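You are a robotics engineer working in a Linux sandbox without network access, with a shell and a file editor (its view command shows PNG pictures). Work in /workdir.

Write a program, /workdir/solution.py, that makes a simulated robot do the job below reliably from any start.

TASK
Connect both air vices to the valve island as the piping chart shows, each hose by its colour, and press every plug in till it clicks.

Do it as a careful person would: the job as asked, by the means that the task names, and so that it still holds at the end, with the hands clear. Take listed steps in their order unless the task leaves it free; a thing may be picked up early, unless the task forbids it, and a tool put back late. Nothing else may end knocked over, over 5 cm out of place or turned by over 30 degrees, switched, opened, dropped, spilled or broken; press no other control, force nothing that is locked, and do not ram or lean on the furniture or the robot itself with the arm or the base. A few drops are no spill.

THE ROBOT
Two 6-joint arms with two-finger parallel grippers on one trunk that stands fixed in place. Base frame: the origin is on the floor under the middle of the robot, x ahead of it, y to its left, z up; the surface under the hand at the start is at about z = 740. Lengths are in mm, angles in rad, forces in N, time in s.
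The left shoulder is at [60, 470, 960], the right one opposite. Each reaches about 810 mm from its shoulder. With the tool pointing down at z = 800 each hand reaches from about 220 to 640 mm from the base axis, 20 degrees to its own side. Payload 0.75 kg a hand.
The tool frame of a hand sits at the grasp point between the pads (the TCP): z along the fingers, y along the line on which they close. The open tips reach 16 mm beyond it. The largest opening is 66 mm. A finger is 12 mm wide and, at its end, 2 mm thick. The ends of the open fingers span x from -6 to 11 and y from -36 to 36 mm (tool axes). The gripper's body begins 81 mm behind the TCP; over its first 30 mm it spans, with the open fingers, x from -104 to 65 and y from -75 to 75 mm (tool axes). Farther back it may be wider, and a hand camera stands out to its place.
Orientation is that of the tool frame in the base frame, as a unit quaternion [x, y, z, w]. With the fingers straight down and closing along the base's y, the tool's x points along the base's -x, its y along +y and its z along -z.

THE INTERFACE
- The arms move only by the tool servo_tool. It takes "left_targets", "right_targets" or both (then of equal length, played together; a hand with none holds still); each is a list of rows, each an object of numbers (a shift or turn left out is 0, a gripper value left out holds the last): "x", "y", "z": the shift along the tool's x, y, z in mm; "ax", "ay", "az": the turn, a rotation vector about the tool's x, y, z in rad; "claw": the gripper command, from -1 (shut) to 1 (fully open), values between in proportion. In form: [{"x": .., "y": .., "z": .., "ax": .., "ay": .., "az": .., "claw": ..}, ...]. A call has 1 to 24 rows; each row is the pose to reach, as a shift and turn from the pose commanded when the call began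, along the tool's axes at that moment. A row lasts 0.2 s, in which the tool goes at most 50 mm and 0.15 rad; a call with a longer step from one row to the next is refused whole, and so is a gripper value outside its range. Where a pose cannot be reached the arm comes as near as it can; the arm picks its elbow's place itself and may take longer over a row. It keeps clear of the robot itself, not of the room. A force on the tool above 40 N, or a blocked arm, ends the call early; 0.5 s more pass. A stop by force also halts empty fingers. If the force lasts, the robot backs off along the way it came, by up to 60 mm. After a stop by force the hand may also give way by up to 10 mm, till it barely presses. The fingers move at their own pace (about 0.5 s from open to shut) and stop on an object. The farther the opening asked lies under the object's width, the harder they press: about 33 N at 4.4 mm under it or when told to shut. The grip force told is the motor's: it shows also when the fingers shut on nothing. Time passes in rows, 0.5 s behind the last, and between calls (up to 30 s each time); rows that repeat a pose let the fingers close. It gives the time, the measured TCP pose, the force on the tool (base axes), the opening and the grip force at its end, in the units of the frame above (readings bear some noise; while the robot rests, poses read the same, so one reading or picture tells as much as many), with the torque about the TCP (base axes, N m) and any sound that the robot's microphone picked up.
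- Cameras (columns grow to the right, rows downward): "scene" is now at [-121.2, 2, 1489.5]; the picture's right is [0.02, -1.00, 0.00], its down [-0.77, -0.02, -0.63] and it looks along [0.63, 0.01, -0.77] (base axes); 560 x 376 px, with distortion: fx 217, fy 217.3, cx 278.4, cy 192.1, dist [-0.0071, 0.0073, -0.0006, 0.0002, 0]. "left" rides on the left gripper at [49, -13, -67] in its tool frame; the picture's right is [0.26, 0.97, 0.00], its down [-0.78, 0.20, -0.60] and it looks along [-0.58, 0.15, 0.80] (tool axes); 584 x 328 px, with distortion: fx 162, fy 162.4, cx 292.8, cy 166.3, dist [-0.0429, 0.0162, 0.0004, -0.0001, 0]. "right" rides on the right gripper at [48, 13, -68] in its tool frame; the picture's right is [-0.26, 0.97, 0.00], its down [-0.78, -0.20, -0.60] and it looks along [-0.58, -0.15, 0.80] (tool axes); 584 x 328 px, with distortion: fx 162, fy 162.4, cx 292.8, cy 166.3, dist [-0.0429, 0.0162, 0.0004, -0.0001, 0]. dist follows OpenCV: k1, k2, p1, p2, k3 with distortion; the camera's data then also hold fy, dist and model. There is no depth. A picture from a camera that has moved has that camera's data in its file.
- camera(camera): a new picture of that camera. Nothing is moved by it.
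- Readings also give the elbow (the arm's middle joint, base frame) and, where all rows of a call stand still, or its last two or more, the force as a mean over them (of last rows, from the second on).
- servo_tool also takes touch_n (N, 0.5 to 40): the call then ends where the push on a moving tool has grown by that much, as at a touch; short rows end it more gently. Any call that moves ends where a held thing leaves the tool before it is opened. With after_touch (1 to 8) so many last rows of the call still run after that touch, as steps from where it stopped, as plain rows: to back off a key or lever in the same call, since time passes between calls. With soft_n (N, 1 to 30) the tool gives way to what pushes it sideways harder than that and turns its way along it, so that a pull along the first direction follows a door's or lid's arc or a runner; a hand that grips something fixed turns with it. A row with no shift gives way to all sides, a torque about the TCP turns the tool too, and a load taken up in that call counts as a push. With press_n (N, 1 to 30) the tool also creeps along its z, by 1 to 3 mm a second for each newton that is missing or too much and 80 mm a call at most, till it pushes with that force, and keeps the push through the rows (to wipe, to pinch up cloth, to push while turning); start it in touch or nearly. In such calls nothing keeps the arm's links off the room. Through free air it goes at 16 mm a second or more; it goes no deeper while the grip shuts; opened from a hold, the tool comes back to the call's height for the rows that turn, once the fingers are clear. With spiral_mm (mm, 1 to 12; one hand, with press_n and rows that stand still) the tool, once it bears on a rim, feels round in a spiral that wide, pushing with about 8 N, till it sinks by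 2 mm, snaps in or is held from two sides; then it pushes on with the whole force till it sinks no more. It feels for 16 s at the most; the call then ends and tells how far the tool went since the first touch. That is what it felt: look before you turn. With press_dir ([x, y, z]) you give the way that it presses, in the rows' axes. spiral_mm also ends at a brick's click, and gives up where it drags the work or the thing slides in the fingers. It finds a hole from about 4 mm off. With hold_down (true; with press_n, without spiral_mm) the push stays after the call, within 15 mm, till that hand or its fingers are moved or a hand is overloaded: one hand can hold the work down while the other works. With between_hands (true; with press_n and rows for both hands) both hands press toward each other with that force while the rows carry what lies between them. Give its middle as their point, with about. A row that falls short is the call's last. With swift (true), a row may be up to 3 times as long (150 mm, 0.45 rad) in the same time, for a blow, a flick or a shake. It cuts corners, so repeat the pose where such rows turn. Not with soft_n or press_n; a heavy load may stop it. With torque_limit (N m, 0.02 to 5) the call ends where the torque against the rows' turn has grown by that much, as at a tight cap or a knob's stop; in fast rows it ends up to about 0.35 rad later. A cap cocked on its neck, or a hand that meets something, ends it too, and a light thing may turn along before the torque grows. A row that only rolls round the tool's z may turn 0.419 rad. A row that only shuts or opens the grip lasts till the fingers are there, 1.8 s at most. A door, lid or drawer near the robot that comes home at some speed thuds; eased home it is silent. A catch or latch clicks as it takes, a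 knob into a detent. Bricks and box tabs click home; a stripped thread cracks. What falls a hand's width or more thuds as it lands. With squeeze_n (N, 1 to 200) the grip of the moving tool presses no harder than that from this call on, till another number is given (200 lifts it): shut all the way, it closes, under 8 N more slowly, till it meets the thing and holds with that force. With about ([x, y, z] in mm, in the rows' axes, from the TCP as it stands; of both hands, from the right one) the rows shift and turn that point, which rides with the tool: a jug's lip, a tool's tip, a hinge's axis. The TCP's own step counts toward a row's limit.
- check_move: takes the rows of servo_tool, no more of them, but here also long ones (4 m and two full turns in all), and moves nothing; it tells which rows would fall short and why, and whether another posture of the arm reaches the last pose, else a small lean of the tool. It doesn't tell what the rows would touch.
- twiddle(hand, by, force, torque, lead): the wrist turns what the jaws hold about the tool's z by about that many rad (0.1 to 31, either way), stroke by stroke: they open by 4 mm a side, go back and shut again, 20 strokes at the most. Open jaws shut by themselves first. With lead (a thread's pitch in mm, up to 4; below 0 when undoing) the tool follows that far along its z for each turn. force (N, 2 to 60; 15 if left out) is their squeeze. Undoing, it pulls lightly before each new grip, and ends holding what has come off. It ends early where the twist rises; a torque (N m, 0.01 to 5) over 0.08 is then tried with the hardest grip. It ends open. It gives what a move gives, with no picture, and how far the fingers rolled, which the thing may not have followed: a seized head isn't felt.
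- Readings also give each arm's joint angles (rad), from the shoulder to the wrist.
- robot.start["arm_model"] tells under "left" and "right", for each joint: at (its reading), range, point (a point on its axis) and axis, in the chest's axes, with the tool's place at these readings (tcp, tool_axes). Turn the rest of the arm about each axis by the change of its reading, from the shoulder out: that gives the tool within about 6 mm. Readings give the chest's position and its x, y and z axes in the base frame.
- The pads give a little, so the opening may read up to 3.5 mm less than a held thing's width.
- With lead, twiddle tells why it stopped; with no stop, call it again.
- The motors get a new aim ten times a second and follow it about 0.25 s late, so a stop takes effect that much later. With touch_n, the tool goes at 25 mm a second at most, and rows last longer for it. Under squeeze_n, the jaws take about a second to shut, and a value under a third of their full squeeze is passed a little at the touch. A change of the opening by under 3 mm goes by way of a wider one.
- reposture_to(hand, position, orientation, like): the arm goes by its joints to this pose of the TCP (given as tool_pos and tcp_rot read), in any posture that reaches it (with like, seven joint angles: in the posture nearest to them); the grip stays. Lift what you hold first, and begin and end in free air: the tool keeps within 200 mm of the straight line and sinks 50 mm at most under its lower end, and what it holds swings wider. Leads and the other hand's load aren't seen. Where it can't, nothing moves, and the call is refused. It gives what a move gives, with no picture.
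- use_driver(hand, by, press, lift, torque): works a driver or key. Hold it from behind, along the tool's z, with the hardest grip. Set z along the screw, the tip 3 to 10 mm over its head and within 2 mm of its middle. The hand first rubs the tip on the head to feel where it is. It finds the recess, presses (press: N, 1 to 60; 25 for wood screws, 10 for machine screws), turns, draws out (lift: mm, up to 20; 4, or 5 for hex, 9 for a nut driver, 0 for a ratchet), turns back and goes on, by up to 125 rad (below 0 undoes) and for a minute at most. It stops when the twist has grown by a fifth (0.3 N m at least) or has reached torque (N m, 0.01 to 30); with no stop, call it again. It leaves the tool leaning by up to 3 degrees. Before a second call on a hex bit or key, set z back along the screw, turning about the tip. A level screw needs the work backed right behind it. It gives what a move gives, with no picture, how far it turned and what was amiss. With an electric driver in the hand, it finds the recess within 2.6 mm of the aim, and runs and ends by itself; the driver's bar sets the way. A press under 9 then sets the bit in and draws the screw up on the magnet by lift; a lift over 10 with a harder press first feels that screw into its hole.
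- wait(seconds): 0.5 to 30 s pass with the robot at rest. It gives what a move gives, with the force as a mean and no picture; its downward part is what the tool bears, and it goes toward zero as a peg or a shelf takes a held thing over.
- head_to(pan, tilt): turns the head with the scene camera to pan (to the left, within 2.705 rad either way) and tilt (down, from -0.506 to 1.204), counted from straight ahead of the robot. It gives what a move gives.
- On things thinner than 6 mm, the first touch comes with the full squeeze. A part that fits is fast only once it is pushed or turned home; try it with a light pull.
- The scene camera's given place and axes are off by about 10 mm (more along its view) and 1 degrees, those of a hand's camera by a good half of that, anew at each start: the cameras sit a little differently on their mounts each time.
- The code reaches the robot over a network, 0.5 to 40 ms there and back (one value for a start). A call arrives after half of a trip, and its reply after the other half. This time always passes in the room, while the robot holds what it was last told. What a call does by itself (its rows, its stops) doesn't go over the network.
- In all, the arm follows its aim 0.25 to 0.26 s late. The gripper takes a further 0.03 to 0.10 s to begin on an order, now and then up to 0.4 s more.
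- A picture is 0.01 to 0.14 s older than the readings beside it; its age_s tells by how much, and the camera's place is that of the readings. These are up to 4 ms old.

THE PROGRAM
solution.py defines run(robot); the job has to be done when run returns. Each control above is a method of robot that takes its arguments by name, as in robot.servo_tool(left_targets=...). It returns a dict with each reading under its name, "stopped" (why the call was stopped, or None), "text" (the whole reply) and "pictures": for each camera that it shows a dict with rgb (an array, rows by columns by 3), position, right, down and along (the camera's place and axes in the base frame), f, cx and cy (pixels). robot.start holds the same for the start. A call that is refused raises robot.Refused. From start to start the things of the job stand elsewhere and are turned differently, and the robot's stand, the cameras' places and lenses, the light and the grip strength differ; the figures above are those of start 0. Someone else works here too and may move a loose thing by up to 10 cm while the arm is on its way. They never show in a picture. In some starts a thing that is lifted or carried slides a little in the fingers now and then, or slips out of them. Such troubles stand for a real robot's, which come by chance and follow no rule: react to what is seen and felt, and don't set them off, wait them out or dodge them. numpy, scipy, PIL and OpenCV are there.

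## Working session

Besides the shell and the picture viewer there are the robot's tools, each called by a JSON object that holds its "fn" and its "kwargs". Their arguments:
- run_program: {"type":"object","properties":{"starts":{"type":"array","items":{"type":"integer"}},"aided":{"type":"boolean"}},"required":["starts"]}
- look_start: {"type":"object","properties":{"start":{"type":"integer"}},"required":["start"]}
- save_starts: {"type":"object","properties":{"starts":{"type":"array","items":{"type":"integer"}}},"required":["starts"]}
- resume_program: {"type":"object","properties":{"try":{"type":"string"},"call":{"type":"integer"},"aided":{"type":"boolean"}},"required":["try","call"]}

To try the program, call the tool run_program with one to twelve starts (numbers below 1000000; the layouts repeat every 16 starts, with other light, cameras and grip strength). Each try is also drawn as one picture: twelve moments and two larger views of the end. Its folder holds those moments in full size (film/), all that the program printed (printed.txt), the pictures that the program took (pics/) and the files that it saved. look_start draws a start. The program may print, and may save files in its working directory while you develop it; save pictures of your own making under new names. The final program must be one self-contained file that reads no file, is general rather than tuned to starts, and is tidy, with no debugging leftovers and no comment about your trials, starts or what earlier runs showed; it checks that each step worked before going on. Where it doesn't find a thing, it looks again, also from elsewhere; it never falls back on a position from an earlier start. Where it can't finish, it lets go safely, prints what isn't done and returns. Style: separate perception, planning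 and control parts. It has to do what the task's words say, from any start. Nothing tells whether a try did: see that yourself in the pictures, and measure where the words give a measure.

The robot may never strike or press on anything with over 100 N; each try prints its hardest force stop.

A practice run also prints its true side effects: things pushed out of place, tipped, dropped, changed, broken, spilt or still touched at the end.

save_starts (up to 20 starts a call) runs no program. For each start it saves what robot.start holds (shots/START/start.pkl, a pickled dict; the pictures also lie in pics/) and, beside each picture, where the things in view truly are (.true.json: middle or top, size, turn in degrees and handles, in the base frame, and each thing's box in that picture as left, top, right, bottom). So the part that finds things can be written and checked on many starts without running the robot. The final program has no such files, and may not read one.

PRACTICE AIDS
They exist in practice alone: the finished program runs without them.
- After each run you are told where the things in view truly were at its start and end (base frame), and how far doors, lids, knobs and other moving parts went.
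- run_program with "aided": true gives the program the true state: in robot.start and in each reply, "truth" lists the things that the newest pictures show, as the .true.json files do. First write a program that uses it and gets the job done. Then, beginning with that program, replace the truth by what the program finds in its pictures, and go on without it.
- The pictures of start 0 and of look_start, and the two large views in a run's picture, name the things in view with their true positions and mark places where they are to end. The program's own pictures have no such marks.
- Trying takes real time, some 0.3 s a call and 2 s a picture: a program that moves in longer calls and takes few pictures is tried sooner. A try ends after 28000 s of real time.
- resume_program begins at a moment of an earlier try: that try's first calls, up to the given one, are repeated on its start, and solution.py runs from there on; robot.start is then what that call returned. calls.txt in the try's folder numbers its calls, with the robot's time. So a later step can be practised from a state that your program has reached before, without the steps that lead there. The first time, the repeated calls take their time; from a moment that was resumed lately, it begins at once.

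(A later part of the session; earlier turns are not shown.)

```bash
cd /workdir && cat src/f_motion.py src/g_steps.py
```

```text
# ======================================================================================
# Planning: postures and paths
# ======================================================================================

# Where the left hand's camera looks from: eye, target, and the side that the fingers hide.
PARK = ((300, 430, 1080), (380, 350, 750), (1, 0, 0))
SURVEY = (PARK, ((270, 300, 970), (290, 300, 748), (1, 0, 0)), ((400, 380, 950), (530, 350, 800), (1, 0, 0.5)),
          ((470, 430, 950), (520, 270, 790), (0.5, -1, 0.5)), ((380, 200, 980), (400, 260, 748), (0, -1, 0)),
          ((470, 250, 980), (540, 230, 800), (1, 0.4, 0)), ((370, 190, 930), (540, 260, 800), (0, 0, 1)),
          ((410, 100, 940), (540, 110, 790), (0, 0, 1)), ((450, 40, 970), (540, -20, 800), (1, -0.5, 0)),
          ((300, 60, 970), (320, 0, 748), (1, -0.3, 0)), ((380, 130, 980), (380, 60, 748), (0.3, 1, 0)),
          ((350, 120, 1080), (600, 50, 830), (0, 0, 1)))
LOOKOUTS = (PARK, ((250, 290, 1030), (280, 270, 748), (1, 0, 0)), ((270, 60, 1040), (320, 40, 748), (1, 0, 0)),
            ((310, 180, 1080), (540, 160, 780), (1, 0, 0)))
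MORE_LOOKOUTS = (((400, 380, 1110), (560, 300, 780), (1, 0, 0)), ((400, 100, 1130), (590, 40, 780), (1, 0, 0)),
                 ((310, 190, 1040), (300, 150, 748), (0.3, -1, 0)), ((250, 400, 1010), (270, 390, 748), (1, 0, 0)))
ABOVE_HOSES = 985.0


def lookout(hand, view, shift=(0, 0, 0)):
    """The posture for one of the views above, mirrored for the right hand; None if it is out of reach."""
    eye, target, ahead = np.multiply(view, (1.0, SIDE[hand], 1.0))
    return inverse(hand, *viewing_pose(hand, eye + shift, target + shift, ahead))


def shortfall(value, wanted):
    return max(0.0, 1 - value / wanted)


def strain(q):
    """How ill a posture suits fine work: a straight wrist or elbow. Infinite if it can't be used."""
    if q is None or q[4] < 0.3 or q[2] < 0.42 or np.any(q < JOINT_MIN + 0.1) or np.any(q > JOINT_MAX - 0.1):
        return np.inf
    return shortfall(q[4] - 0.3, 0.3) + shortfall(q[2] - 0.42, 0.35)


def crowding(obstacles, hand, path, balls, room):
    """The cost of having less than `room` along a path. Infinite if it hits something firm."""
    firm, yielding = (gaps.min() for gaps in obstacles.gaps(hand, path, balls))
    return np.inf if firm < 0.5 else 3 * shortfall(firm, room) + min(shortfall(yielding, room), 1.5)


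def subdivide(hand, path, shift, turn):
    """Postures along a path of joint-linear legs, at most `shift` and `turn` apart."""
    steps = []
    for start, end in zip(path, path[1:]):
        count, excess = 1, np.abs(end - start).max() / (2 * turn)
        while True:
            count = int(count * excess) + 1
            leg = np.linspace(start, end, count + 1)
            places, axes = (np.array(part) for part in zip(*(forward(hand, q) for q in leg)))
            excess = max(norm(np.diff(places, axis=0)).max() / shift,
                         norm(rotvec(axes[:-1].transpose(0, 2, 1) @ axes[1:])).max() / turn)
            if excess <= 1:
                break
        steps += list(leg[1:])
    return steps


def glide(hand, poses):
    """Postures that take the tool straight from pose to pose, or None if the arm can't follow."""
    path = [inverse(hand, *poses[0])]
    for (start, first), (end, last) in zip(poses, poses[1:]):
        turn = rotvec(last @ first.T)
        count = int(max(norm(end - start) / 22, norm(turn) / 0.08)) + 1
        path += [inverse(hand, start + share * (end - start), rot(share * turn) @ first)
                 for share in np.arange(1, count + 1) / count]
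    if any(q is None or q[4] < 0.2 or q[2] < 0.35 or np.any(q > JOINT_MAX - 0.06) or np.any(q < JOINT_MIN + 0.06)
           for q in path):
        return None
    return path if np.abs(np.diff(path, axis=0)).max() < 0.5 else None


def rising_path(hand, q):
    """A path that takes the hand up above any hose, drooping it if the wrist needs that."""
    tcp, axes = forward(hand, q)
    droop = np.cross(axes[:, 2], -UP)
    paths = (glide(hand, [(tcp, axes), (np.r_[tcp[:2] - back * axes[:2, 2], max(tcp[2], ABOVE_HOSES)], rot(share * droop) @ axes)])
             for share in (0, 0.4, 0.8) for back in (50, 0))
    return next((path for path in paths if path is not None), [q])


def route(hand, start, goal, obstacles, opening):
    """The clearest of a few ways from one posture to another for an empty hand."""

    def vias(near, tcp, axes, shifts):
        postures = [inverse(hand, tcp + shift, axes) for shift in shifts]
        return [[]] + [[q] for q in postures if q is not None and q[4] > 0.2 and np.abs(q - near).max() < 1.3]

    def ways_out(q):
        tcp, axes = forward(hand, q)
        return vias(q, tcp, axes, ((0, 0, max(1000 - tcp[2], 30)), (min(330 - tcp[0], -30), 0, max(950 - tcp[2], 30)),
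                                   -90 * axes[:, 2]))

    def detours(first, second):
        halfway = (first + second) / 2
        return vias(halfway, *forward(hand, halfway), ((0, 0, 100), (-70, 0, 40), (-150, 0, 20)))

    def cost(way):
        path = subdivide(hand, way, 25, 0.2)
        firm, yielding = obstacles.gaps(hand, path, hand_balls(hand, opening))
        return (len(path) + 30 * np.sum(np.maximum(1 - firm / 25, 0) ** 2) + 300 * np.sum(firm < 0)
                + 6 * np.sum(np.clip(1 - yielding / 35, 0, 2)) + 60 * np.sum(yielding < 10))

    ends = [([start] + out, back + [goal]) for out in ways_out(start) for back in ways_out(goal)]
    ways = [head + detour + tail for head, tail in ends for detour in detours(head[-1], tail[0])]
    return min(ways + [[start, lookout(hand, PARK), goal]], key=cost)[1:]


# ======================================================================================
# Planning: grips, insertions and the next step
# ======================================================================================

# The fingers lean toward the stem, so that the hose passes the gripper and the camera sees the port.
LEAN_COSTS = {rad(35): 0.0, rad(25): 0.4, rad(15): 1.0}
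OPENING_COSTS = {34.0: 0.0, 26.0: 0.5}
ROLLS = rad(np.r_[-165:-30:15, -30:30:5, 30:181:15])
# How far the fingertips pass the plug's axis: at best, for pressing it home, and for just moving it.
FULL_REACH, FIRM_REACH, LEAST_REACH = 11.0, 6.0, 3.0
RELEASE_OPENING = 30.0
STAND_OFF = 70.0
HOVER = 40.0
# With one plug upright, the hose arches over and its other plug stands about this far away.
ARCH_SPAN = 270.0
FAIR_COST = 14.0


@dataclass
class Grip:
    """A hand's pose round a plug or its hose; `side` points from there toward the hand's camera."""
    hand: str
    lean: float
    opening: float
    side: np.ndarray
    reach: float
    tcp: np.ndarray
    axes: np.ndarray
    held: Plug
    cost: float = 0.0
    on_hose: bool = False

    @property
    def lift(self):
        """The way by which the open hand comes and the plug leaves; from an upright plug the hose rises, so not there."""
        way = UP + 0.3 * self.side if self.axes[2] @ self.held.axis > -0.95 else 0.6 * UP + self.side
        return unit(way - self.axes[:, 1] * (way @ self.axes[:, 1]))

    def pose(self, away=0.0):
        return self.tcp + away * self.lift, self.axes

    def likeness(self, other):
        """1 for the same grip, less for one that is turned, 0 for one of the other hand."""
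        return (self.hand == other.hand) * (0.3 + 0.7 * shortfall(norm(rotvec(self.axes @ other.axes.T)), 0.6))


@dataclass
class Step:
    """One plug to be taken and either pressed into `port` or laid down at a better `place`."""
    hose: Hose
    plug: Plug
    grip: Grip
    cost: float
    port: str = None
    heading: float = 0.0
    place: Plug = None

    @property
    def far_plug(self):
        return self.hose.plugs[self.hose.plugs[0] is self.plug]


def held_plug(colour, lean, reach):
    """Where a plug lies in tool axes when the fingertips pass its axis by `reach` and stop short of the stem."""
    axis, side = np.array([np.cos(lean), 0, np.sin(lean)]), np.array([np.sin(lean), 0, -np.cos(lean)])
    return Plug(colour, (axis @ TIP_CORNERS[1] - 7.3) * axis + (side @ TIP_CORNERS[0] + reach) * side, axis)


def grip_round(hand, plug, lean, opening, side):
    """The grip from this side, as deep as the table allows; None if that is too shallow."""
    axes = frame(plug.axis * np.sin(lean) - side * np.cos(lean), plug.axis)

    def room(width):
        tips = np.vstack([TIP_CORNERS + (0, y, 0) for y in (-width / 2 - 2, width / 2 + 2)])
        lowest = plug.middle[2] + ((tips - held_plug(None, lean, 0).middle) @ axes[2]).min()
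        return (lowest - TABLE_Z) / max(side[2], 1e-3)

    reach = min(room(2 * PLUG_RADIUS), room(opening) + 2.5, FULL_REACH)
    if reach < LEAST_REACH:
        return None
    held = held_plug(plug.colour, lean, reach)
    return Grip(hand, lean, opening, side, reach, plug.middle - axes @ held.middle, axes, held)


def grips_for(hand, plug, obstacles, leans=LEAN_COSTS, openings=OPENING_COSTS):
    """The usable grips of one hand on a plug."""
    top = frame(plug.axis, UP + (-0.01, 0, 0))[:, 0]
    grips = []
    for roll, lean, opening in itertools.product(ROLLS, leans, openings):
        side = rot(roll * plug.axis) @ top
        grip = grip_round(hand, plug, lean, opening, side) if side[2] > -0.2 else None
        if grip is None:
            continue
        path = [inverse(hand, *grip.pose(away)) for away in (0, 25, STAND_OFF)]
        grip.cost = (LEAN_COSTS[lean] + OPENING_COSTS[opening] + 1.5 * (top[2] - side[2]) + 4 * shortfall(grip.reach, 8)
                     + max(map(strain, path)))
        if np.isfinite(grip.cost):
            grip.cost += (crowding(obstacles, hand, path, hand_balls(hand, opening), 12)
                          + 2 * crowding(obstacles, hand, path[:1], hand_balls(hand, 20), 4))
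        if np.isfinite(grip.cost):
            grips.append(grip)
    return grips


def adjusted_grip(grip, plug, obstacles):
    """The grip most like a planned one on the plug as it is now seen; None if there is none."""
    leans = [lean for lean in LEAN_COSTS if lean <= grip.lean]
    grips = [other for other in grips_for(grip.hand, plug, obstacles, leans, [grip.opening])
             if other.reach >= min(grip.reach - 1, FIRM_REACH)]
    return min(grips, key=lambda other: other.cost + 4 * norm(rotvec(other.axes @ grip.axes.T)), default=None)


def side_view(grip, plug, obstacles):
    """A posture from which the camera sees the plug at an angle to the grip's own line of sight."""
    options = []
    for roll, away in itertools.product(rad([-45, 45, -30, 30, 0]), (70, 110)):
        turn = rot(roll * plug.axis)
        q = inverse(grip.hand, plug.middle + turn @ (grip.tcp - plug.middle + away * grip.side), turn @ grip.axes)
        if np.isfinite(strain(q)):
            options.append((2 * crowding(obstacles, grip.hand, [q], hand_balls(grip.hand, 66), 25) + 0.3 * strain(q)
                            - 2 * abs(roll) + away / 200, q))
    cost, q = min(options, key=lambda option: option[0], default=(np.inf, None))
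    return q if np.isfinite(cost) else inverse(grip.hand, *grip.pose(STAND_OFF))


def port_pose(held, mouth, heading, height, back=0.0):
    """The tool pose that holds a plug upright with its tip `height` over a port and `back` before it."""
    ahead = np.array([np.cos(heading), np.sin(heading), 0])
    axes = frame(-UP, ahead) @ frame(held.axis, np.array([0, 0, 1.0])).T
    return mouth + height * UP - back * ahead - axes @ held.tip, axes


def headings_for(hand, held, mouth, obstacles):
    """The cost of each usable direction from which a hand can bring a held plug to a port."""
    costs = {}
    for heading in rad(np.arange(-70, 71, 5)):
        path = [inverse(hand, *port_pose(held, mouth, heading, height, back))
                for height, back in ((-STEM_DEPTH, 0), (HOVER, 0), (HOVER, 45), (HOVER, 90))]
        cost = 0.3 * abs(heading) + max(map(strain, path))
        if np.isfinite(cost):
            cost += crowding(obstacles, hand, path, hand_balls(hand, RELEASE_OPENING), 12)
        if np.isfinite(cost):
            costs[heading] = cost
    return costs


def turning_cost(axes, held, mouth, heading, far_end):
    """The cost of turning a plug from its grip to the port, and of a hose that then runs over the hand."""
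    turn = norm(rotvec(port_pose(held, mouth, heading, 0)[1] @ axes.T))
    overhead = -unit((far_end - mouth)[:2]) @ (np.cos(heading), np.sin(heading))
    return 0.5 * turn + 1.5 * max(overhead - 0.4, 0)


def carry_path(hand, start, held, mouth, heading, far_plug, obstacles):
    """A path from the lifted pose to the hover over a port; None if there is none.

    A free hose is first drawn along in front of the rig, so that its far plug trails clear of it.
    """
    ends = [port_pose(held, mouth, heading, HOVER, 90), port_pose(held, mouth, heading, HOVER)]
    tcp, axes = port_pose(held, mouth, heading, HOVER + 20)
    vias = [[(tcp - depth * obstacles.rig.axes[:, 0] + rise * UP, axes)] for rise in (0, 60) for depth in (160, 110)]
    options = []
    for rank, via in enumerate([[]] + vias if far_plug.port else vias + [[]]):
        path = glide(hand, [start] + via + ends)
        if path is None:
            continue
        cost = 0.2 * rank + crowding(obstacles, hand, path, hand_balls(hand, 17, held), 15)
        span = max(norm(forward(hand, q)[0] - far_plug.middle) for q in path)
        if far_plug.port and span > max(340, norm(start[0] - far_plug.middle) + 10):
            continue
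        options.append((cost, path))
    cost, path = min(options, key=lambda option: option[0], default=(np.inf, None))
    return path if np.isfinite(cost) else None


def shift_path(grip, plug, place, obstacles):
    """A path that lifts a gripped plug and lays it down at another place; None if there is none."""
    turn = rot_z(np.arctan2(*place.axis[1::-1]) - np.arctan2(*plug.axis[1::-1]))
    tcp, axes = place.middle + turn @ (grip.tcp - plug.middle) + 4 * UP, turn @ grip.axes
    lifted = grip.pose(STAND_OFF)
    path = glide(grip.hand, [lifted, (np.r_[tcp[:2], max(lifted[0][2], tcp[2] + 50)], axes), (tcp, axes)])
    if path is None or np.isinf(crowding(obstacles, grip.hand, path, hand_balls(grip.hand, 17), 10)):
        return None
    return path


def trailing_plug(plug, mouth, rig):
    """Where a hose's far plug will come to stand when the near one is brought to a port."""
    place = plug.middle[:2]
    for lead in (mouth[:2] - 160 * rig.axes[:2, 0], mouth[:2]):
        place = lead + (place - lead) * min(1.0, ARCH_SPAN / norm(place - lead))
    return Plug(plug.colour, np.r_[place, TABLE_Z + 18], unit(np.r_[unit(place - mouth[:2]), -1]))


class Planner:
    """Chooses the next step on a bench as it was last seen.

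    `setbacks` lists the steps that went wrong; the like of them is then tried less readily.
    """

    def __init__(self, bench, setbacks):
        self.bench, self.setbacks = bench, setbacks
        self._headings = {}

    def headings(self, grip, port):
        key = (grip.hand, grip.lean, port)
        if key not in self._headings:
            self._headings[key] = headings_for(grip.hand, held_plug(None, grip.lean, 9), self.bench.rig.ports[port],
                                               Obstacles(self.bench, aimed_at=port))
        return self._headings[key]

    def grips(self, plug, obstacles, reach=FIRM_REACH, **choices):
        """For each hand and lean, the best few grips that are at least `reach` deep."""
        kinds = {}
        for hand in SIDE:
            for grip in grips_for(hand, plug, obstacles, **choices):
                grip.cost += sum(0.7 + 2.5 * grip.likeness(step.grip) for step in self.setbacks
                                 if norm(step.grip.tcp - grip.tcp) < 35)
                if grip.reach >= reach:
                    kinds.setdefault((hand, grip.lean), []).append(grip)
        return [grip for grips in kinds.values() for grip in sorted(grips, key=lambda grip: grip.cost)[:12]]

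    def insertions(self, hose, plug, grips, port, far_end):
        """For each grip, a few steps into this port."""
        mouth = self.bench.rig.ports[port]
        for grip in grips:
            costs = {heading: cost + turning_cost(grip.axes, grip.held, mouth, heading, far_end)
                     for heading, cost in self.headings(grip, port).items()}
            for heading in sorted(costs, key=costs.get)[:9:4]:
                yield Step(hose, plug, grip, grip.cost + costs[heading], port, heading)

    def steps_for(self, hose, plug, far_plug, grips):
        """The steps that seat a plug; those that begin a hose bear the likely cost of finishing it."""
        rig, steps = self.bench.rig, []
        if far_plug.port:
            return list(self.insertions(hose, plug, grips, PARTNER[far_plug.port], far_plug.middle))
        for port in self.bench.open_ports(plug.colour):
            mouth, partner = rig.ports[port], PARTNER[port]
            foot = trailing_plug(far_plug, mouth, rig)
            span = foot.middle[:2] - mouth[:2]
            swing = np.arccos(np.clip(unit(span) @ unit(rig.ports[partner] - mouth)[:2], -1, 1))
            firsts = list(self.insertions(hose, plug, grips, port, foot.middle)) if swing < 2.0 else []
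            if firsts:
                seconds = self.insertions(hose, foot, self.imagined_grips(foot), partner, mouth)
                outlook = (min([step.cost for step in seconds] + [8.0]) + 0.5 * swing
                           + 10 * shortfall(norm(span), ARCH_SPAN - 20))
                steps += [replace(step, cost=step.cost + outlook) for step in firsts]
        return steps

    def imagined_grips(self, plug):
        return self.grips(plug, Obstacles(self.bench, firm_only=True), openings=[max(OPENING_COSTS)])

    def ranked(self, steps):
        """Order steps: hoses near the rig first, and so that the other hose of a colour keeps good ports."""
        best = {}
        for step in steps:
            key = (id(step.hose), step.plug.colour, frozenset((step.port, PARTNER[step.port])))
            best[key] = min(best.get(key, np.inf), step.cost)

        def total(step):
            rest = [(step.port in pair, cost) for (hose, colour, pair), cost in best.items()
                    if colour == step.plug.colour and hose != id(step.hose)]
            left = min([cost for taken, cost in rest if not taken] + [20.0])
            regret = left - min([cost for _, cost in rest] + [left])
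            return step.cost + regret + (self.bench.rig.middle[0] - step.hose.course[:, 0].mean()) / 60

        return sorted(steps, key=total)

    def best_insertion(self, ends):
        steps = [step for hose, plug, far_plug in ends
                 for step in self.steps_for(hose, plug, far_plug, self.grips(plug, Obstacles(self.bench, plug)))]
        for step in self.ranked([step for step in steps if step.cost < FAIR_COST])[:60]:
            obstacles = Obstacles(self.bench, step.plug, step.port, step.hose)
            if carry_path(step.grip.hand, step.grip.pose(STAND_OFF), step.grip.held, self.bench.rig.ports[step.port],
                          step.heading, step.far_plug, obstacles) is not None:
                return step
        return None

    def best_push(self, ends):
        """Press down a plug that stands in a port where it belongs."""
        steps = []
        for hose, plug, far_plug in ends:
            port = port_under(plug, self.bench.rig)
            if port in ([PARTNER[far_plug.port]] if far_plug.port else self.bench.open_ports(plug.colour)):
                steps += [Step(hose, plug, grip, grip.cost + grip.side[0], port)
                          for grip in self.grips(plug, Obstacles(self.bench, plug)) if grip.side[0] < -0.4]
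        return min(steps, key=lambda step: step.cost, default=None)

    def plug_grips(self, hose, plug):
        return self.grips(plug, Obstacles(self.bench, plug), LEAST_REACH)

    def hose_grips(self, hose, plug):
        """Grips on the hose a little behind a plug."""
        course = hose.course if hose.plugs[0] is plug else hose.course[::-1]
        obstacles, grips = Obstacles(self.bench, plug, carried=hose), []
        for k in (4, 7, 11):
            middle = np.r_[course[k, :2], max(course[k, 2], TABLE_Z + HOSE_RADIUS + 0.5)]
            piece = Plug(plug.colour, middle, unit(course[k - 2] - course[k + 2]))
            grips += [replace(grip, cost=grip.cost + k / 4, on_hose=True)
                      for grip in self.grips(piece, obstacles, LEAST_REACH)]
        return grips

    def places(self, plug, far_plug):
        """Places on the open table to which a plug can be swung or drawn, each with where the far plug then is."""
        swings = (0.3, 0.6, 1.0, 1.5, 2.0) if far_plug.port else (0.2, 0.4, 0.8, 1.3)
        for swing, draw in itertools.product(np.r_[swings, np.negative(swings)], (0,) if far_plug.port else (0, 150)):
            span = rot_z(swing) @ (plug.middle - far_plug.middle) * (1, 1, 0)
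            middle = far_plug.middle + unit(span) * (ARCH_SPAN if far_plug.port else norm(span) + draw)
            axis = rot_z(swing) @ plug.axis
            place = Plug(plug.colour, np.r_[middle[:2], TABLE_Z + max(8, 3 - PLUG_HALF * axis[2])], axis)
            if DECK_EDGE + 100 < middle[0] < self.bench.rig.middle[0] - 90:
                yield place, replace(far_plug, middle=far_plug.middle + draw * unit(span))

    def best_shift(self, ends, grips_on):
        """Move a plug to where it can be taken and seated better."""
        steps = []
        for hose, plug, far_plug in ends:
            grips = sorted(grips_on(hose, plug), key=lambda grip: grip.cost)[:16]
            obstacles = Obstacles(self.bench, plug, carried=hose)
            for place, drawn in self.places(plug, far_plug):
                grip = next((grip for grip in grips if shift_path(grip, plug, place, obstacles) is not None), None)
                if grip is not None:
                    outlook = [step.cost for step in self.steps_for(hose, place, drawn, self.imagined_grips(place))]
                    cost = grip.cost + min(outlook + [20.0]) + norm(place.middle - plug.middle) / 200
                    steps.append(Step(hose, plug, grip, cost, place=place))
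        return min(steps, key=lambda step: step.cost, default=None)

    def turn(self, hose, plug, far_plug):
        """When a plug's turn comes: plugs in sight, hoses that no other lies on, plugs on the rig, hoses begun."""
        pinned = any(other.lies_on(hose) for other in self.bench.unfinished if other is not hose)
        on_table = (plug.middle - self.bench.rig.middle) @ self.bench.rig.axes[:, 0] < -45
        return not plug.seen, pinned, on_table, far_plug.port is None

    def next_step(self):
        """Seat a plug whose turn it is, or move it first, by its hose if need be. None if nothing goes."""
        groups = {}
        for hose in self.bench.unfinished:
            for plug, far_plug in (hose.plugs, hose.plugs[::-1]):
                if plug.port is None:
                    groups.setdefault(self.turn(hose, plug, far_plug), []).append((hose, plug, far_plug))
        for _, ends in sorted(groups.items()):
            seen = [end for end in ends if end[1].seen]
            step = (self.best_push(seen) or self.best_insertion(seen) or self.best_shift(seen, self.plug_grips)
                    or self.best_shift(ends, self.hose_grips))
            if step is not None:
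                return step
        return None
```

```bash
cd /workdir && cat dev/log.py dev/rec.py && cat dev/ins.py dev/sum.sh && ls runs | tail -30 && diff <(sed -n '/def settle/,/def advance/p' bak/src_019/h_control.py) <(sed -n '/def settle/,/def advance/p' src/h_control.py); sed -n '/def take/,/def carry/p' bak/src_019/i_job.py | head -30
```

```text
# ---- development only: notes, with the truth where it is given
def _truth_plugs(T):
    if not T: return []
    ends=[np.array(e) for t in T if 'air hose' in t['name'] for e in t['corners']]; out=[]
    for t in T:
        if 'plug' in t['name']: out.append((t['name'].split()[0],np.array(t['centre']),t['tilt']))
    return out
def _near(job,p):
    T=[t for t in _truth_plugs(job.robot.truth) if t[0]==p.colour]
    if not T: return ''
    t=min(T,key=lambda t:norm(t[1]-p.middle)); return f' true{t[1]} tilt {t[2]}'
def _tilt(a): return round(float(np.degrees(np.arccos(abs(a[2])))))
def _note(job,what,arm=None,plug=None,match=None,held=None,mouth=None,step=None,grip=None,port=None,other=None,calibration=None):
    r=job.robot; o=f"[{r.calls} p{r.n-1} t{r.last['t']:.0f}] {what}"
    if calibration is not None: o+=f' support {[calibration.support(h) for h in calibration.names]}'
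    if what=='look':
        o+=f' views {len(job.views)} seated '+str([round(float(mean_over_views(job.views,[v.tint(seated_plug(job.bench.rig,p).colour) for v in job.views],seated_plug(job.bench.rig,p).middle[None])[0]),2) for p in PORTS if p in job.filled])
        pickle.dump(dict(nv=len(job.views),rig=(job.bench.rig.middle,job.bench.rig.axes,job.bench.rig.ports),filled=set(job.filled),mounts={k:(m.place,m.axes,m.offsets) for k,m in [('scene',job.head)]+[(h,a.mount) for h,a in job.arms.items()]},n=r.n,calls=r.calls),open(f'state{r.n:03d}.pk','wb'))
        o+=' '+' | '.join(h.plugs[0].colour[0]+f'{h.fit:.2f} '+' '.join(p.port or f'{p.middle.round().astype(int)}{_tilt(p.axis)}' for p in h.plugs) for h in job.bench.hoses)
    if step is not None: o+=f" {step.plug.colour} {step.plug.middle.round()} -> {step.port or step.place.middle.round()} {step.grip.hand}{' HOSE' if step.grip.on_hose else ''} lean {np.degrees(step.grip.lean):.0f} side {step.grip.side} w {step.grip.opening} reach {step.grip.reach:.1f} heading {np.degrees(step.heading):.0f} cost {step.cost:.1f}"
    if plug is not None: o+=f' {plug.middle} tilt {_tilt(plug.axis)} ax {plug.axis}'+_near(job,plug)
    if grip is not None: o+=f' err(tool) {(arm.pose[0]-grip.tcp)@grip.axes} dz {(arm.pose[0]-grip.tcp)[2]:.1f} reach {grip.reach:.1f} lean {np.degrees(grip.lean):.0f}'
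    if held is not None:
        tcp,axes=arm.pose; w=Plug(held.colour,tcp+axes@held.middle,axes@held.axis)
        if mouth is None: o+=f' held {held.middle} lean {np.degrees(np.arctan2(held.axis[2],held.axis[0])):.1f} y {held.axis[1]:.2f}'+(f' world {w.middle} tilt {_tilt(w.axis)}'+_near(job,w) if what=='hold' else '')
        else:
            hd=frame(UP,axes[:,2]); o+=f' tip-mouth(fwd,left,up) {(w.tip-mouth)@hd} tilt {_tilt(w.axis)}'
    if port is not None: o+=f' shift {mouth-job.bench.rig.ports[port]} at {mouth}'
    if match is not None: o+=f' match {match:.2f}'+(f' rev {other:.2f}' if other is not None else '')
    if arm is not None: o+=f' w {arm.width}'
    if what in('felt','pressed'): o+=f" F {r.last[arm.hand+'_ft_force']} click {arm.clicked} "+' '.join(x[:75] for x in r.last['text'].split('\n') if x.startswith(('stopped in','the ')))
    print(o)
Job.note=_note
_run=run
def run(robot):
    _run(Rec(robot))


# ---- development only: records every call
import pickle, time
np.set_printoptions(suppress=True, linewidth=220, precision=2)
import builtins
def print(*a):
    t=' '.join(map(str,a))
    with open('log.txt','a') as f: f.write(t+'\n')
    if t.startswith(('Setback','Stopped','Not done','All four')): builtins.print(t[:110])
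class Rec:
    def __init__(s, robot):
        s.r = robot; s.start = robot.start; s.Refused = robot.Refused; s.n = 0; s.last = dict(robot.start); s.calls = 0; s.truth = robot.start.get('truth'); s.tag = ''
    def __getattr__(s, name):
        f = getattr(s.r, name)
        def g(**kw):
            res = f(**kw); s.calls += 1
            s.last.update({k: v for k, v in res.items() if k not in ('pictures',)})
            odd=[x for x in res.get('text','').split('\n') if ('heard' in x or 'short' in x or 'reach' in x or 'force' in x.lower() and 'stop' in x.lower()) and 'stops so far' not in x]
            if odd and name!='camera': print('    call',s.calls,name,odd)
            if name == 'camera':
                d = dict(res['pictures'][kw['camera']]); d['cam'] = kw['camera']; d['call'] = s.calls; d['tag'] = s.tag
                d['reading'] = {k: v for k, v in s.last.items() if k not in ('pictures', 'text', 'arm_model', 'truth')}; d['truth'] = s.truth = res.get('truth')
                pickle.dump(d, open(f'p{s.n:03d}.pkl', 'wb')); s.n += 1
            return res
        return g
# one line per insertion try of the steps that needed more than one try or had a setback
import sys,re,glob
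for d in sum((sorted(glob.glob('/workdir/runs/'+g)) for g in sys.argv[1:]),[]):
    blocks=open(d+'/log.txt').read().split('] step ')[1:]; n=0
    for b in blocks:
        L=b.split('\n')
        if sum('] felt' in l for l in L)>1 or any('Setback' in l or 'force on the tool' in l or 'thud' in l for l in L):
            print(d[-11:].lstrip('/'),L[0][:120])
            for i,l in enumerate(L[1:]):
                g=lambda p:(re.search(p,l) or [0,''])[1]
                if '] hold' in l: tt='p'+g(r' p(\d+) ')+' truetilt '+g(r'true.*? tilt (\d+)')+' w '+g(r' w (\S+)')
                if '] over' in l: print('    ',tt,'over',g(r'up\) (\[.*?\])'),end='')
                if '] felt' in l: print(' felt',g(r'up\) (\[.*?\])'),'went',g(r'touch: (\[.*?\])'),g(r'click (\w+)'))
                if '] pressed' in l: print('        pressed',g(r'up\) (\[.*?\])'),'F',g(r'F (\[.*?\])'),g(r'click (\w+)'))
                if 'Setback' in l or 'thud' in l: print('    ',L[i][:14].split(']')[0] if 'Setback' in l else '',l[:125])
#!/bin/bash
# brief of runs
for d in "$@"; do echo "== $d"; grep -E "Setback|Stopped|Not done|All four|survey| step |stopped|Traceback|Error|thud" $d/log.txt | grep -v "felt\|pressed" | cut -c1-${W:-170}; done
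018_start30
018_start31
019_start32
019_start33
019_start34
019_start35
019_start38
019_start39
019_start40
019_start41
019_start42
019_start43
019_start44
019_start45
020_start38
021_start43
022_start38
023_start38
024_start32
024_start38
024_start39
024_start43
024_start44
024_start45
024_start48
024_start54
024_start55
024_start56
024_start59
024_start61
4a5
>         Return whether the miss across that direction has come within the tolerance.
6c7
<         sense = np.where(self._rates(direction) >= 0, 1.0, -1.0)
---
>         trailing = np.where(self._rates(direction) > -2e-4, self.PLAY, -self.PLAY)
8,14c9,16
<         for _ in range(6):
<             aim = q - self.offsets + self.leads.get(tuple(sense), 0.7 * sense * self.PLAY)
<             self._play([aim - share * sense * self.PLAY for share in (2.2, 2.2, 1.2, 0.5, 0.2, 0)], 30, 0.1)
<             self.leads[tuple(sense)] = np.clip(aim - self.motors, -3 * self.PLAY - 0.01, 3 * self.PLAY + 0.01)
<             if norm(self.pose[0] - goal) < tolerance:
<                 break
<         return norm(self.pose[0] - goal)
---
>         for attempt in range(12):
>             aim = q - self.offsets + self.sag + 0.7 * trailing
>             self._play([aim - share * trailing for share in (2.2, 2.2, 1.2, 0.5, 0.2, 0)], 30, 0.1)
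>             self.sag = np.clip(self.sag + (q - self.posture) / min(attempt + 1, 3), -0.05, 0.05)
>             miss = self.pose[0] - goal
>             if norm(np.cross(miss, direction)) < tolerance and norm(miss) < tolerance + 1.5:
>                 return True
>         return False
    def take(self, arm, plug, grip):
        """Grip and lift a plug; return it in tool axes."""
        arm.settle(arm.posture_for(*grip.pose(20)), -grip.lift, 1.0)
        arm.advance(arm.posture_for(*grip.pose(-2 if grip.reach < FULL_REACH else 0)))
        self.note('down', arm=arm, grip=grip)
        arm.set_opening(0.0)
        tcp, axes = arm.pose
        held = Plug(plug.colour, (plug.middle - tcp) @ axes * (1, 0, 1), unit(plug.axis @ axes * (1, 0, 1)))
        self.note('shut', arm=arm, held=held)
        thinnest, thickest = (2, 2 * HOSE_RADIUS + 1) if grip.on_hose else (HELD_WIDTHS[0] - 1, HELD_WIDTHS[1] + 0.9)
        if not thinnest < arm.width < thickest:
            raise Trouble(f'the fingers shut to {arm.width} mm, so the grip has missed')
        self.trail = [arm.posture_for(*grip.pose(away)) for away in (4, 25, STAND_OFF)]
        arm.follow(self.trail[1:], gently=True)
        return held

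    def carry(self, arm, path):
```

```bash
cd /workdir && grep -h -A0 'down' runs/024_start*/log.txt | head -120
```

```text
[81 p35 t120] down err(tool) [0.2  2.26 2.88] dz -2.6 reach 7.9 lean 25 w 34.1
--
[130 p48 t211] down err(tool) [0.19 0.4  0.02] dz 0.2 reach 11.0 lean 35 w 34.1
--
[181 p61 t301] down err(tool) [ 0.94  0.85 -0.03] dz 0.6 reach 7.9 lean 35 w 34.1
--
[232 p74 t391] down err(tool) [-0.02  0.2  -0.31] dz 0.2 reach 11.0 lean 35 w 34.1
--
[292 p93 t480] down err(tool) [ 6.21 -0.09  1.25] dz -1.0 reach 11.0 lean 35 w 33.7
--
[376 p114 t627] down err(tool) [3.35 0.14 0.36] dz -0.4 reach 11.0 lean 35 w 34.1
--
[422 p127 t700] down err(tool) [-2.02  1.01  0.11] dz -1.2 reach 7.9 lean 35 w 34.3
--
[477 p140 t809] down err(tool) [-0.63  0.59 -0.1 ] dz 0.2 reach 11.0 lean 25 w 34.1
--
[527 p153 t901] down err(tool) [ 0.69 -0.49 -0.15] dz 0.2 reach 5.4 lean 15 w 33.9
--
[573 p166 t991] down err(tool) [-0.75  0.18 -0.24] dz 0.3 reach 11.0 lean 35 w 34.1
--
[99 p43 t158] down err(tool) [-2.07 -0.25 -0.47] dz -0.8 reach 7.0 lean 35 w 34.3
--
[149 p56 t249] down err(tool) [-0.08  0.19 -0.34] dz 0.4 reach 11.0 lean 35 w 33.8
--
[198 p69 t341] down err(tool) [0.17 2.48 1.07] dz -0.9 reach 7.9 lean 25 w 33.5
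--
[252 p82 t443] down err(tool) [ 1.11 -1.1   0.41] dz -0.6 reach 11.0 lean 35 w 33.8
--
[302 p95 t530] down err(tool) [ 0.24 -1.09  2.1 ] dz -1.6 reach 7.9 lean 35 w 34.3
--
[351 p108 t617] down err(tool) [-0.44 -1.01 -0.04] dz 0.0 reach 11.0 lean 35 w 34.1
--
[398 p121 t695] down err(tool) [-0.21  2.57  2.84] dz -2.7 reach 7.9 lean 25 w 33.8
--
[444 p134 t780] down err(tool) [-1.5  -0.74  1.34] dz -1.1 reach 11.0 lean 35 w 33.8
--
[81 p35 t122] down err(tool) [1.06 2.3  3.49] dz -2.3 reach 7.9 lean 35 w 33.9
--
[129 p48 t210] down err(tool) [0.97 0.17 0.61] dz -0.8 reach 11.0 lean 35 w 33.9
--
[174 p61 t293] down err(tool) [1.69 2.6  2.78] dz -1.8 reach 7.9 lean 25 w 33.9
--
[226 p74 t391] down err(tool) [ 1.06 -0.42 -0.22] dz -0.0 reach 11.0 lean 35 w 33.9
--
[274 p87 t469] down err(tool) [ 1.47 -2.9   3.48] dz -2.0 reach 7.9 lean 35 w 33.5
--
[320 p100 t550] down err(tool) [ 0.49  0.09 -1.17] dz 1.0 reach 11.0 lean 35 w 33.9
--
[396 p121 t678] down err(tool) [ 1.82  0.98 -1.42] dz 1.3 reach 11.0 lean 35 w 33.9
--
[447 p134 t769] down err(tool) [2.1  0.25 1.29] dz 0.1 reach 7.9 lean 35 w 33.9
--
[496 p147 t864] down err(tool) [3.44 0.1  0.24] dz -0.4 reach 11.0 lean 35 w 33.9
--
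[81 p35 t120] down err(tool) [ 1.4  -1.7   3.16] dz -2.7 reach 7.9 lean 15 w 34.0
--
[131 p48 t214] down err(tool) [ 2.11 -0.3   0.43] dz -0.5 reach 11.0 lean 35 w 34.0
--
[179 p61 t308] down err(tool) [-0.53  3.9   4.27] dz -3.8 reach 7.9 lean 35 w 34.0
--
[226 p74 t397] down err(tool) [-1.54  0.81  0.64] dz -0.0 reach 11.0 lean 35 w 34.0
--
[277 p87 t500] down err(tool) [-0.24  0.28  1.17] dz -1.1 reach 7.9 lean 35 w 34.0
--
[354 p108 t640] down err(tool) [ 1.34 -1.18  3.1 ] dz -1.8 reach 7.9 lean 35 w 34.0
--
[400 p121 t724] down err(tool) [-0.69  0.9   2.05] dz -1.4 reach 11.0 lean 35 w 33.8
--
[455 p134 t836] down err(tool) [-2.01 -1.48  0.73] dz -1.5 reach 7.9 lean 25 w 33.8
--
[533 p155 t991] down err(tool) [-2.42 -2.83  1.11] dz -1.7 reach 7.9 lean 15 w 33.8
--
[581 p168 t1076] down err(tool) [ 1.4  -1.41  2.84] dz -1.8 reach 7.8 lean 25 w 25.9
--
[663 p189 t1206] down err(tool) [0.75 1.02 2.22] dz -2.5 reach 8.6 lean 25 w 25.7
--
[83 p35 t124] down err(tool) [-0.89 -1.07  1.09] dz -1.4 reach 7.9 lean 35 w 34.0
--
[130 p48 t210] down err(tool) [ 0.02  0.71 -0.  ] dz -0.2 reach 11.0 lean 35 w 34.0
--
[180 p61 t302] down err(tool) [ 0.56 -1.24  2.24] dz -1.5 reach 7.9 lean 35 w 34.0
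--
[227 p74 t388] down err(tool) [ 0.57 -0.67 -0.15] dz 0.2 reach 11.0 lean 25 w 34.0
--
[276 p87 t479] down err(tool) [-2.11  0.77  1.63] dz -2.6 reach 7.9 lean 35 w 34.2
--
[324 p100 t570] down err(tool) [ 0.52 -0.   -0.51] dz 0.4 reach 11.0 lean 35 w 34.0
--
[422 p131 t723] down err(tool) [-0.02  0.12  0.44] dz -0.4 reach 6.3 lean 25 w 33.6
--
[469 p144 t807] down err(tool) [ 4.29 -0.04  0.87] dz -1.6 reach 11.0 lean 35 w 33.8
--
[553 p165 t958] down err(tool) [0.15 0.78 0.85] dz -0.8 reach 11.0 lean 35 w 33.8
--
[82 p35 t124] down err(tool) [-0.92  0.22  1.16] dz -1.5 reach 7.9 lean 35 w 34.2
--
[130 p48 t212] down err(tool) [ 0.3  -0.43  0.04] dz -0.2 reach 11.0 lean 35 w 34.0
--
[179 p61 t297] down err(tool) [1.53 2.69 2.97] dz -1.6 reach 7.9 lean 35 w 34.4
--
[226 p74 t382] down err(tool) [-0.18 -2.18  0.12] dz -0.3 reach 11.0 lean 35 w 34.0
--
[272 p87 t461] down err(tool) [ 1.34 -4.35  3.06] dz -1.8 reach 7.9 lean 35 w 33.3
--
[318 p100 t542] down err(tool) [ 1.02 -0.02 -0.36] dz 0.3 reach 11.0 lean 35 w 34.0
--
[363 p113 t621] down err(tool) [ 0.9  -2.73  2.92] dz -1.9 reach 7.9 lean 35 w 33.8
--
[409 p126 t705] down err(tool) [0.38 0.58 0.63] dz -0.8 reach 11.0 lean 25 w 34.0
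--
[82 p35 t124] down err(tool) [-0.3   1.79  2.34] dz -2.3 reach 7.9 lean 25 w 34.0
--
[132 p48 t220] down err(tool) [1.01 0.13 0.58] dz -0.7 reach 11.0 lean 35 w 34.0
--
[184 p61 t324] down err(tool) [ 2.97 -0.76  1.27] dz 0.7 reach 7.9 lean 35 w 33.8
--
[234 p74 t414] down err(tool) [ 5.11 -0.69  0.62] dz -1.2 reach 11.0 lean 35 w 34.0
--
[314 p95 t552] down err(tool) [-0.12  0.99  0.22] dz 0.2 reach 11.0 lean 35 w 33.8
--
```

```bash
cd /workdir && for s in 32 38 39 43; do echo == $s; paste <(grep -h '] down' runs/019_start$s/log.txt | sed 's/.*err(tool)//' | cut -c1-50 | awk '{printf "%-56s\n",$0}') <(grep -h '] down' runs/024_start$s/log.txt | sed 's/.*err(tool)//' | cut -c1-50); done; sed -n 1,200p runs/024_start39/calls.txt | sed -n 72,84p | cut -c1-200
```

```text
== 32
 [-0.75  0.1   0.91] dz -1.1 reach 7.9 lean 25 w 3      	 [0.2  2.26 2.88] dz -2.6 reach 7.9 lean 25 w 34.1
 [-0.92 -0.84  0.36] dz -0.8 reach 7.9 lean 35 w 3      	 [0.19 0.4  0.02] dz 0.2 reach 11.0 lean 35 w 34.1
 [-0.81  0.38 -0.19] dz 0.4 reach 11.0 lean 35 w 3      	 [ 0.94  0.85 -0.03] dz 0.6 reach 7.9 lean 35 w 34
 [-0.42  1.51 -0.93] dz 1.2 reach 11.0 lean 35 w 3      	 [-0.02  0.2  -0.31] dz 0.2 reach 11.0 lean 35 w 3
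 [-1.03  0.33  1.01] dz -1.4 reach 7.9 lean 35 w 3      	 [ 6.21 -0.09  1.25] dz -1.0 reach 11.0 lean 35 w 
 [-0.77  0.06  0.78] dz -1.0 reach 5.2 lean 25 w 2      	 [3.35 0.14 0.36] dz -0.4 reach 11.0 lean 35 w 34.
 [-0.45  0.8  -0.24] dz 0.2 reach 11.0 lean 35 w 3      	 [-2.02  1.01  0.11] dz -1.2 reach 7.9 lean 35 w 3
 [ 0.57 -2.17  1.18] dz 0.2 reach 8.8 lean 15 w 34      	 [-0.63  0.59 -0.1 ] dz 0.2 reach 11.0 lean 25 w 3
 [-0.73  0.64 -0.1 ] dz 0.1 reach 5.4 lean 15 w 33      	 [ 0.69 -0.49 -0.15] dz 0.2 reach 5.4 lean 15 w 33
 [ 0.1  -0.58  0.78] dz -0.8 reach 11.0 lean 35 w       	 [-0.75  0.18 -0.24] dz 0.3 reach 11.0 lean 35 w 3
== 38
 [-0.23 -0.5  -0.88] dz 0.7 reach 7.9 lean 25 w 34      	 [-2.07 -0.25 -0.47] dz -0.8 reach 7.0 lean 35 w 3
 [-2.81  0.52 -0.31] dz 0.5 reach 11.0 lean 35 w 3      	 [-0.08  0.19 -0.34] dz 0.4 reach 11.0 lean 35 w 3
 [ 0.33 -0.14  1.46] dz -1.0 reach 7.9 lean 35 w 3      	 [0.17 2.48 1.07] dz -0.9 reach 7.9 lean 25 w 33.5
 [-0.66  0.29 -1.92] dz 2.0 reach 11.0 lean 25 w 3      	 [ 1.11 -1.1   0.41] dz -0.6 reach 11.0 lean 35 w 
 [-0.57 -0.48  1.81] dz -1.8 reach 7.9 lean 35 w 3      	 [ 0.24 -1.09  2.1 ] dz -1.6 reach 7.9 lean 35 w 3
 [1.21 1.75 0.27] dz -0.1 reach 11.0 lean 35 w 34.      	 [-0.44 -1.01 -0.04] dz 0.0 reach 11.0 lean 35 w 3
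 [1.31 0.28 1.29] dz -0.6 reach 7.9 lean 25 w 34.1      	 [-0.21  2.57  2.84] dz -2.7 reach 7.9 lean 25 w 3
 [-0.61  1.03 -0.41] dz 0.6 reach 11.0 lean 15 w 3      	 [-1.5  -0.74  1.34] dz -1.1 reach 11.0 lean 35 w 
== 39
 [-0.67 -0.47  2.23] dz -2.2 reach 7.9 lean 35 w 3      	 [1.06 2.3  3.49] dz -2.3 reach 7.9 lean 35 w 33.9
 [-1.8   0.41 -0.17] dz 0.6 reach 11.0 lean 35 w 3      	 [0.97 0.17 0.61] dz -0.8 reach 11.0 lean 35 w 33.
 [2.07 1.35 2.86] dz -1.7 reach 7.9 lean 25 w 34.3      	 [1.69 2.6  2.78] dz -1.8 reach 7.9 lean 25 w 33.9
 [ 0.97 -0.87  0.45] dz -0.9 reach 11.0 lean 35 w       	 [ 1.06 -0.42 -0.22] dz -0.0 reach 11.0 lean 35 w 
 [-1.64  0.66  0.58] dz -1.4 reach 7.9 lean 35 w 3      	 [ 1.47 -2.9   3.48] dz -2.0 reach 7.9 lean 35 w 3
 [0.94 4.6  3.16] dz -3.3 reach 11.0 lean 35 w 33.      	 [ 0.49  0.09 -1.17] dz 1.0 reach 11.0 lean 35 w 3
 [ 0.35 -0.03 -0.24] dz 0.2 reach 11.0 lean 35 w 3      	 [ 1.82  0.98 -1.42] dz 1.3 reach 11.0 lean 35 w 3
 [-1.19 -0.12  0.75] dz -1.3 reach 7.9 lean 35 w 3      	 [2.1  0.25 1.29] dz 0.1 reach 7.9 lean 35 w 33.9
 [3.21 0.49 1.18] dz -1.3 reach 11.0 lean 35 w 33.      	 [3.44 0.1  0.24] dz -0.4 reach 11.0 lean 35 w 33.
== 43
 [-0.65 -0.99  2.65] dz -2.5 reach 7.9 lean 35 w 3      	 [ 1.4  -1.7   3.16] dz -2.7 reach 7.9 lean 15 w 3
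 [-1.05 -0.58  1.83] dz -2.1 reach 7.9 lean 35 w 3      	 [ 2.11 -0.3   0.43] dz -0.5 reach 11.0 lean 35 w 
 [-0.27  0.   -0.35] dz 0.4 reach 11.0 lean 35 w 3      	 [-0.53  3.9   4.27] dz -3.8 reach 7.9 lean 35 w 3
 [ 2.03 -0.17  3.59] dz -2.9 reach 7.9 lean 15 w 3      	 [-1.54  0.81  0.64] dz -0.0 reach 11.0 lean 35 w 
 [ 0.67 -1.03  2.32] dz -1.8 reach 8.0 lean 25 w 3      	 [-0.24  0.28  1.17] dz -1.1 reach 7.9 lean 35 w 3
 [1.74 1.5  0.28] dz -0.6 reach 11.0 lean 35 w 33.      	 [ 1.34 -1.18  3.1 ] dz -1.8 reach 7.9 lean 35 w 3
 [ 0.41 -0.83  1.31] dz -1.2 reach 7.0 lean 15 w 3      	 [-0.69  0.9   2.05] dz -1.4 reach 11.0 lean 35 w 
 [-0.07  1.12  1.55] dz -1.4 reach 7.0 lean 15 w 3      	 [-2.01 -1.48  0.73] dz -1.5 reach 7.9 lean 25 w 3
 [ 0.75 -0.15  0.01] dz -0.1 reach 11.0 lean 35 w       	 [-2.42 -2.83  1.11] dz -1.7 reach 7.9 lean 15 w 3
 [-0.66 -0.19  0.02] dz -0.2 reach 5.4 lean 15 w 3      	 [ 1.4  -1.41  2.84] dz -1.8 reach 7.8 lean 25 w 2
 [1.49 0.44 2.71] dz -1.3 reach 6.3 lean 35 w 33.8      	 [0.75 1.02 2.22] dz -2.5 reach 8.6 lean 25 w 25.7
 [ 0.54 -0.44 -0.79] dz 0.5 reach 11.0 lean 35 w 3      	
72 91.9 s camera
73 94.5 s servo_tool
74 110.7 s servo_tool
75 110.8 s camera
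76 113.7 s servo_tool
77 115.9 s servo_tool
78 118.0 s servo_tool
79 118.0 s camera
80 120.5 s servo_tool
81 122.5 s servo_tool
82 123.8 s servo_tool
83 125.4 s servo_tool
84 130.7 s servo_tool
```

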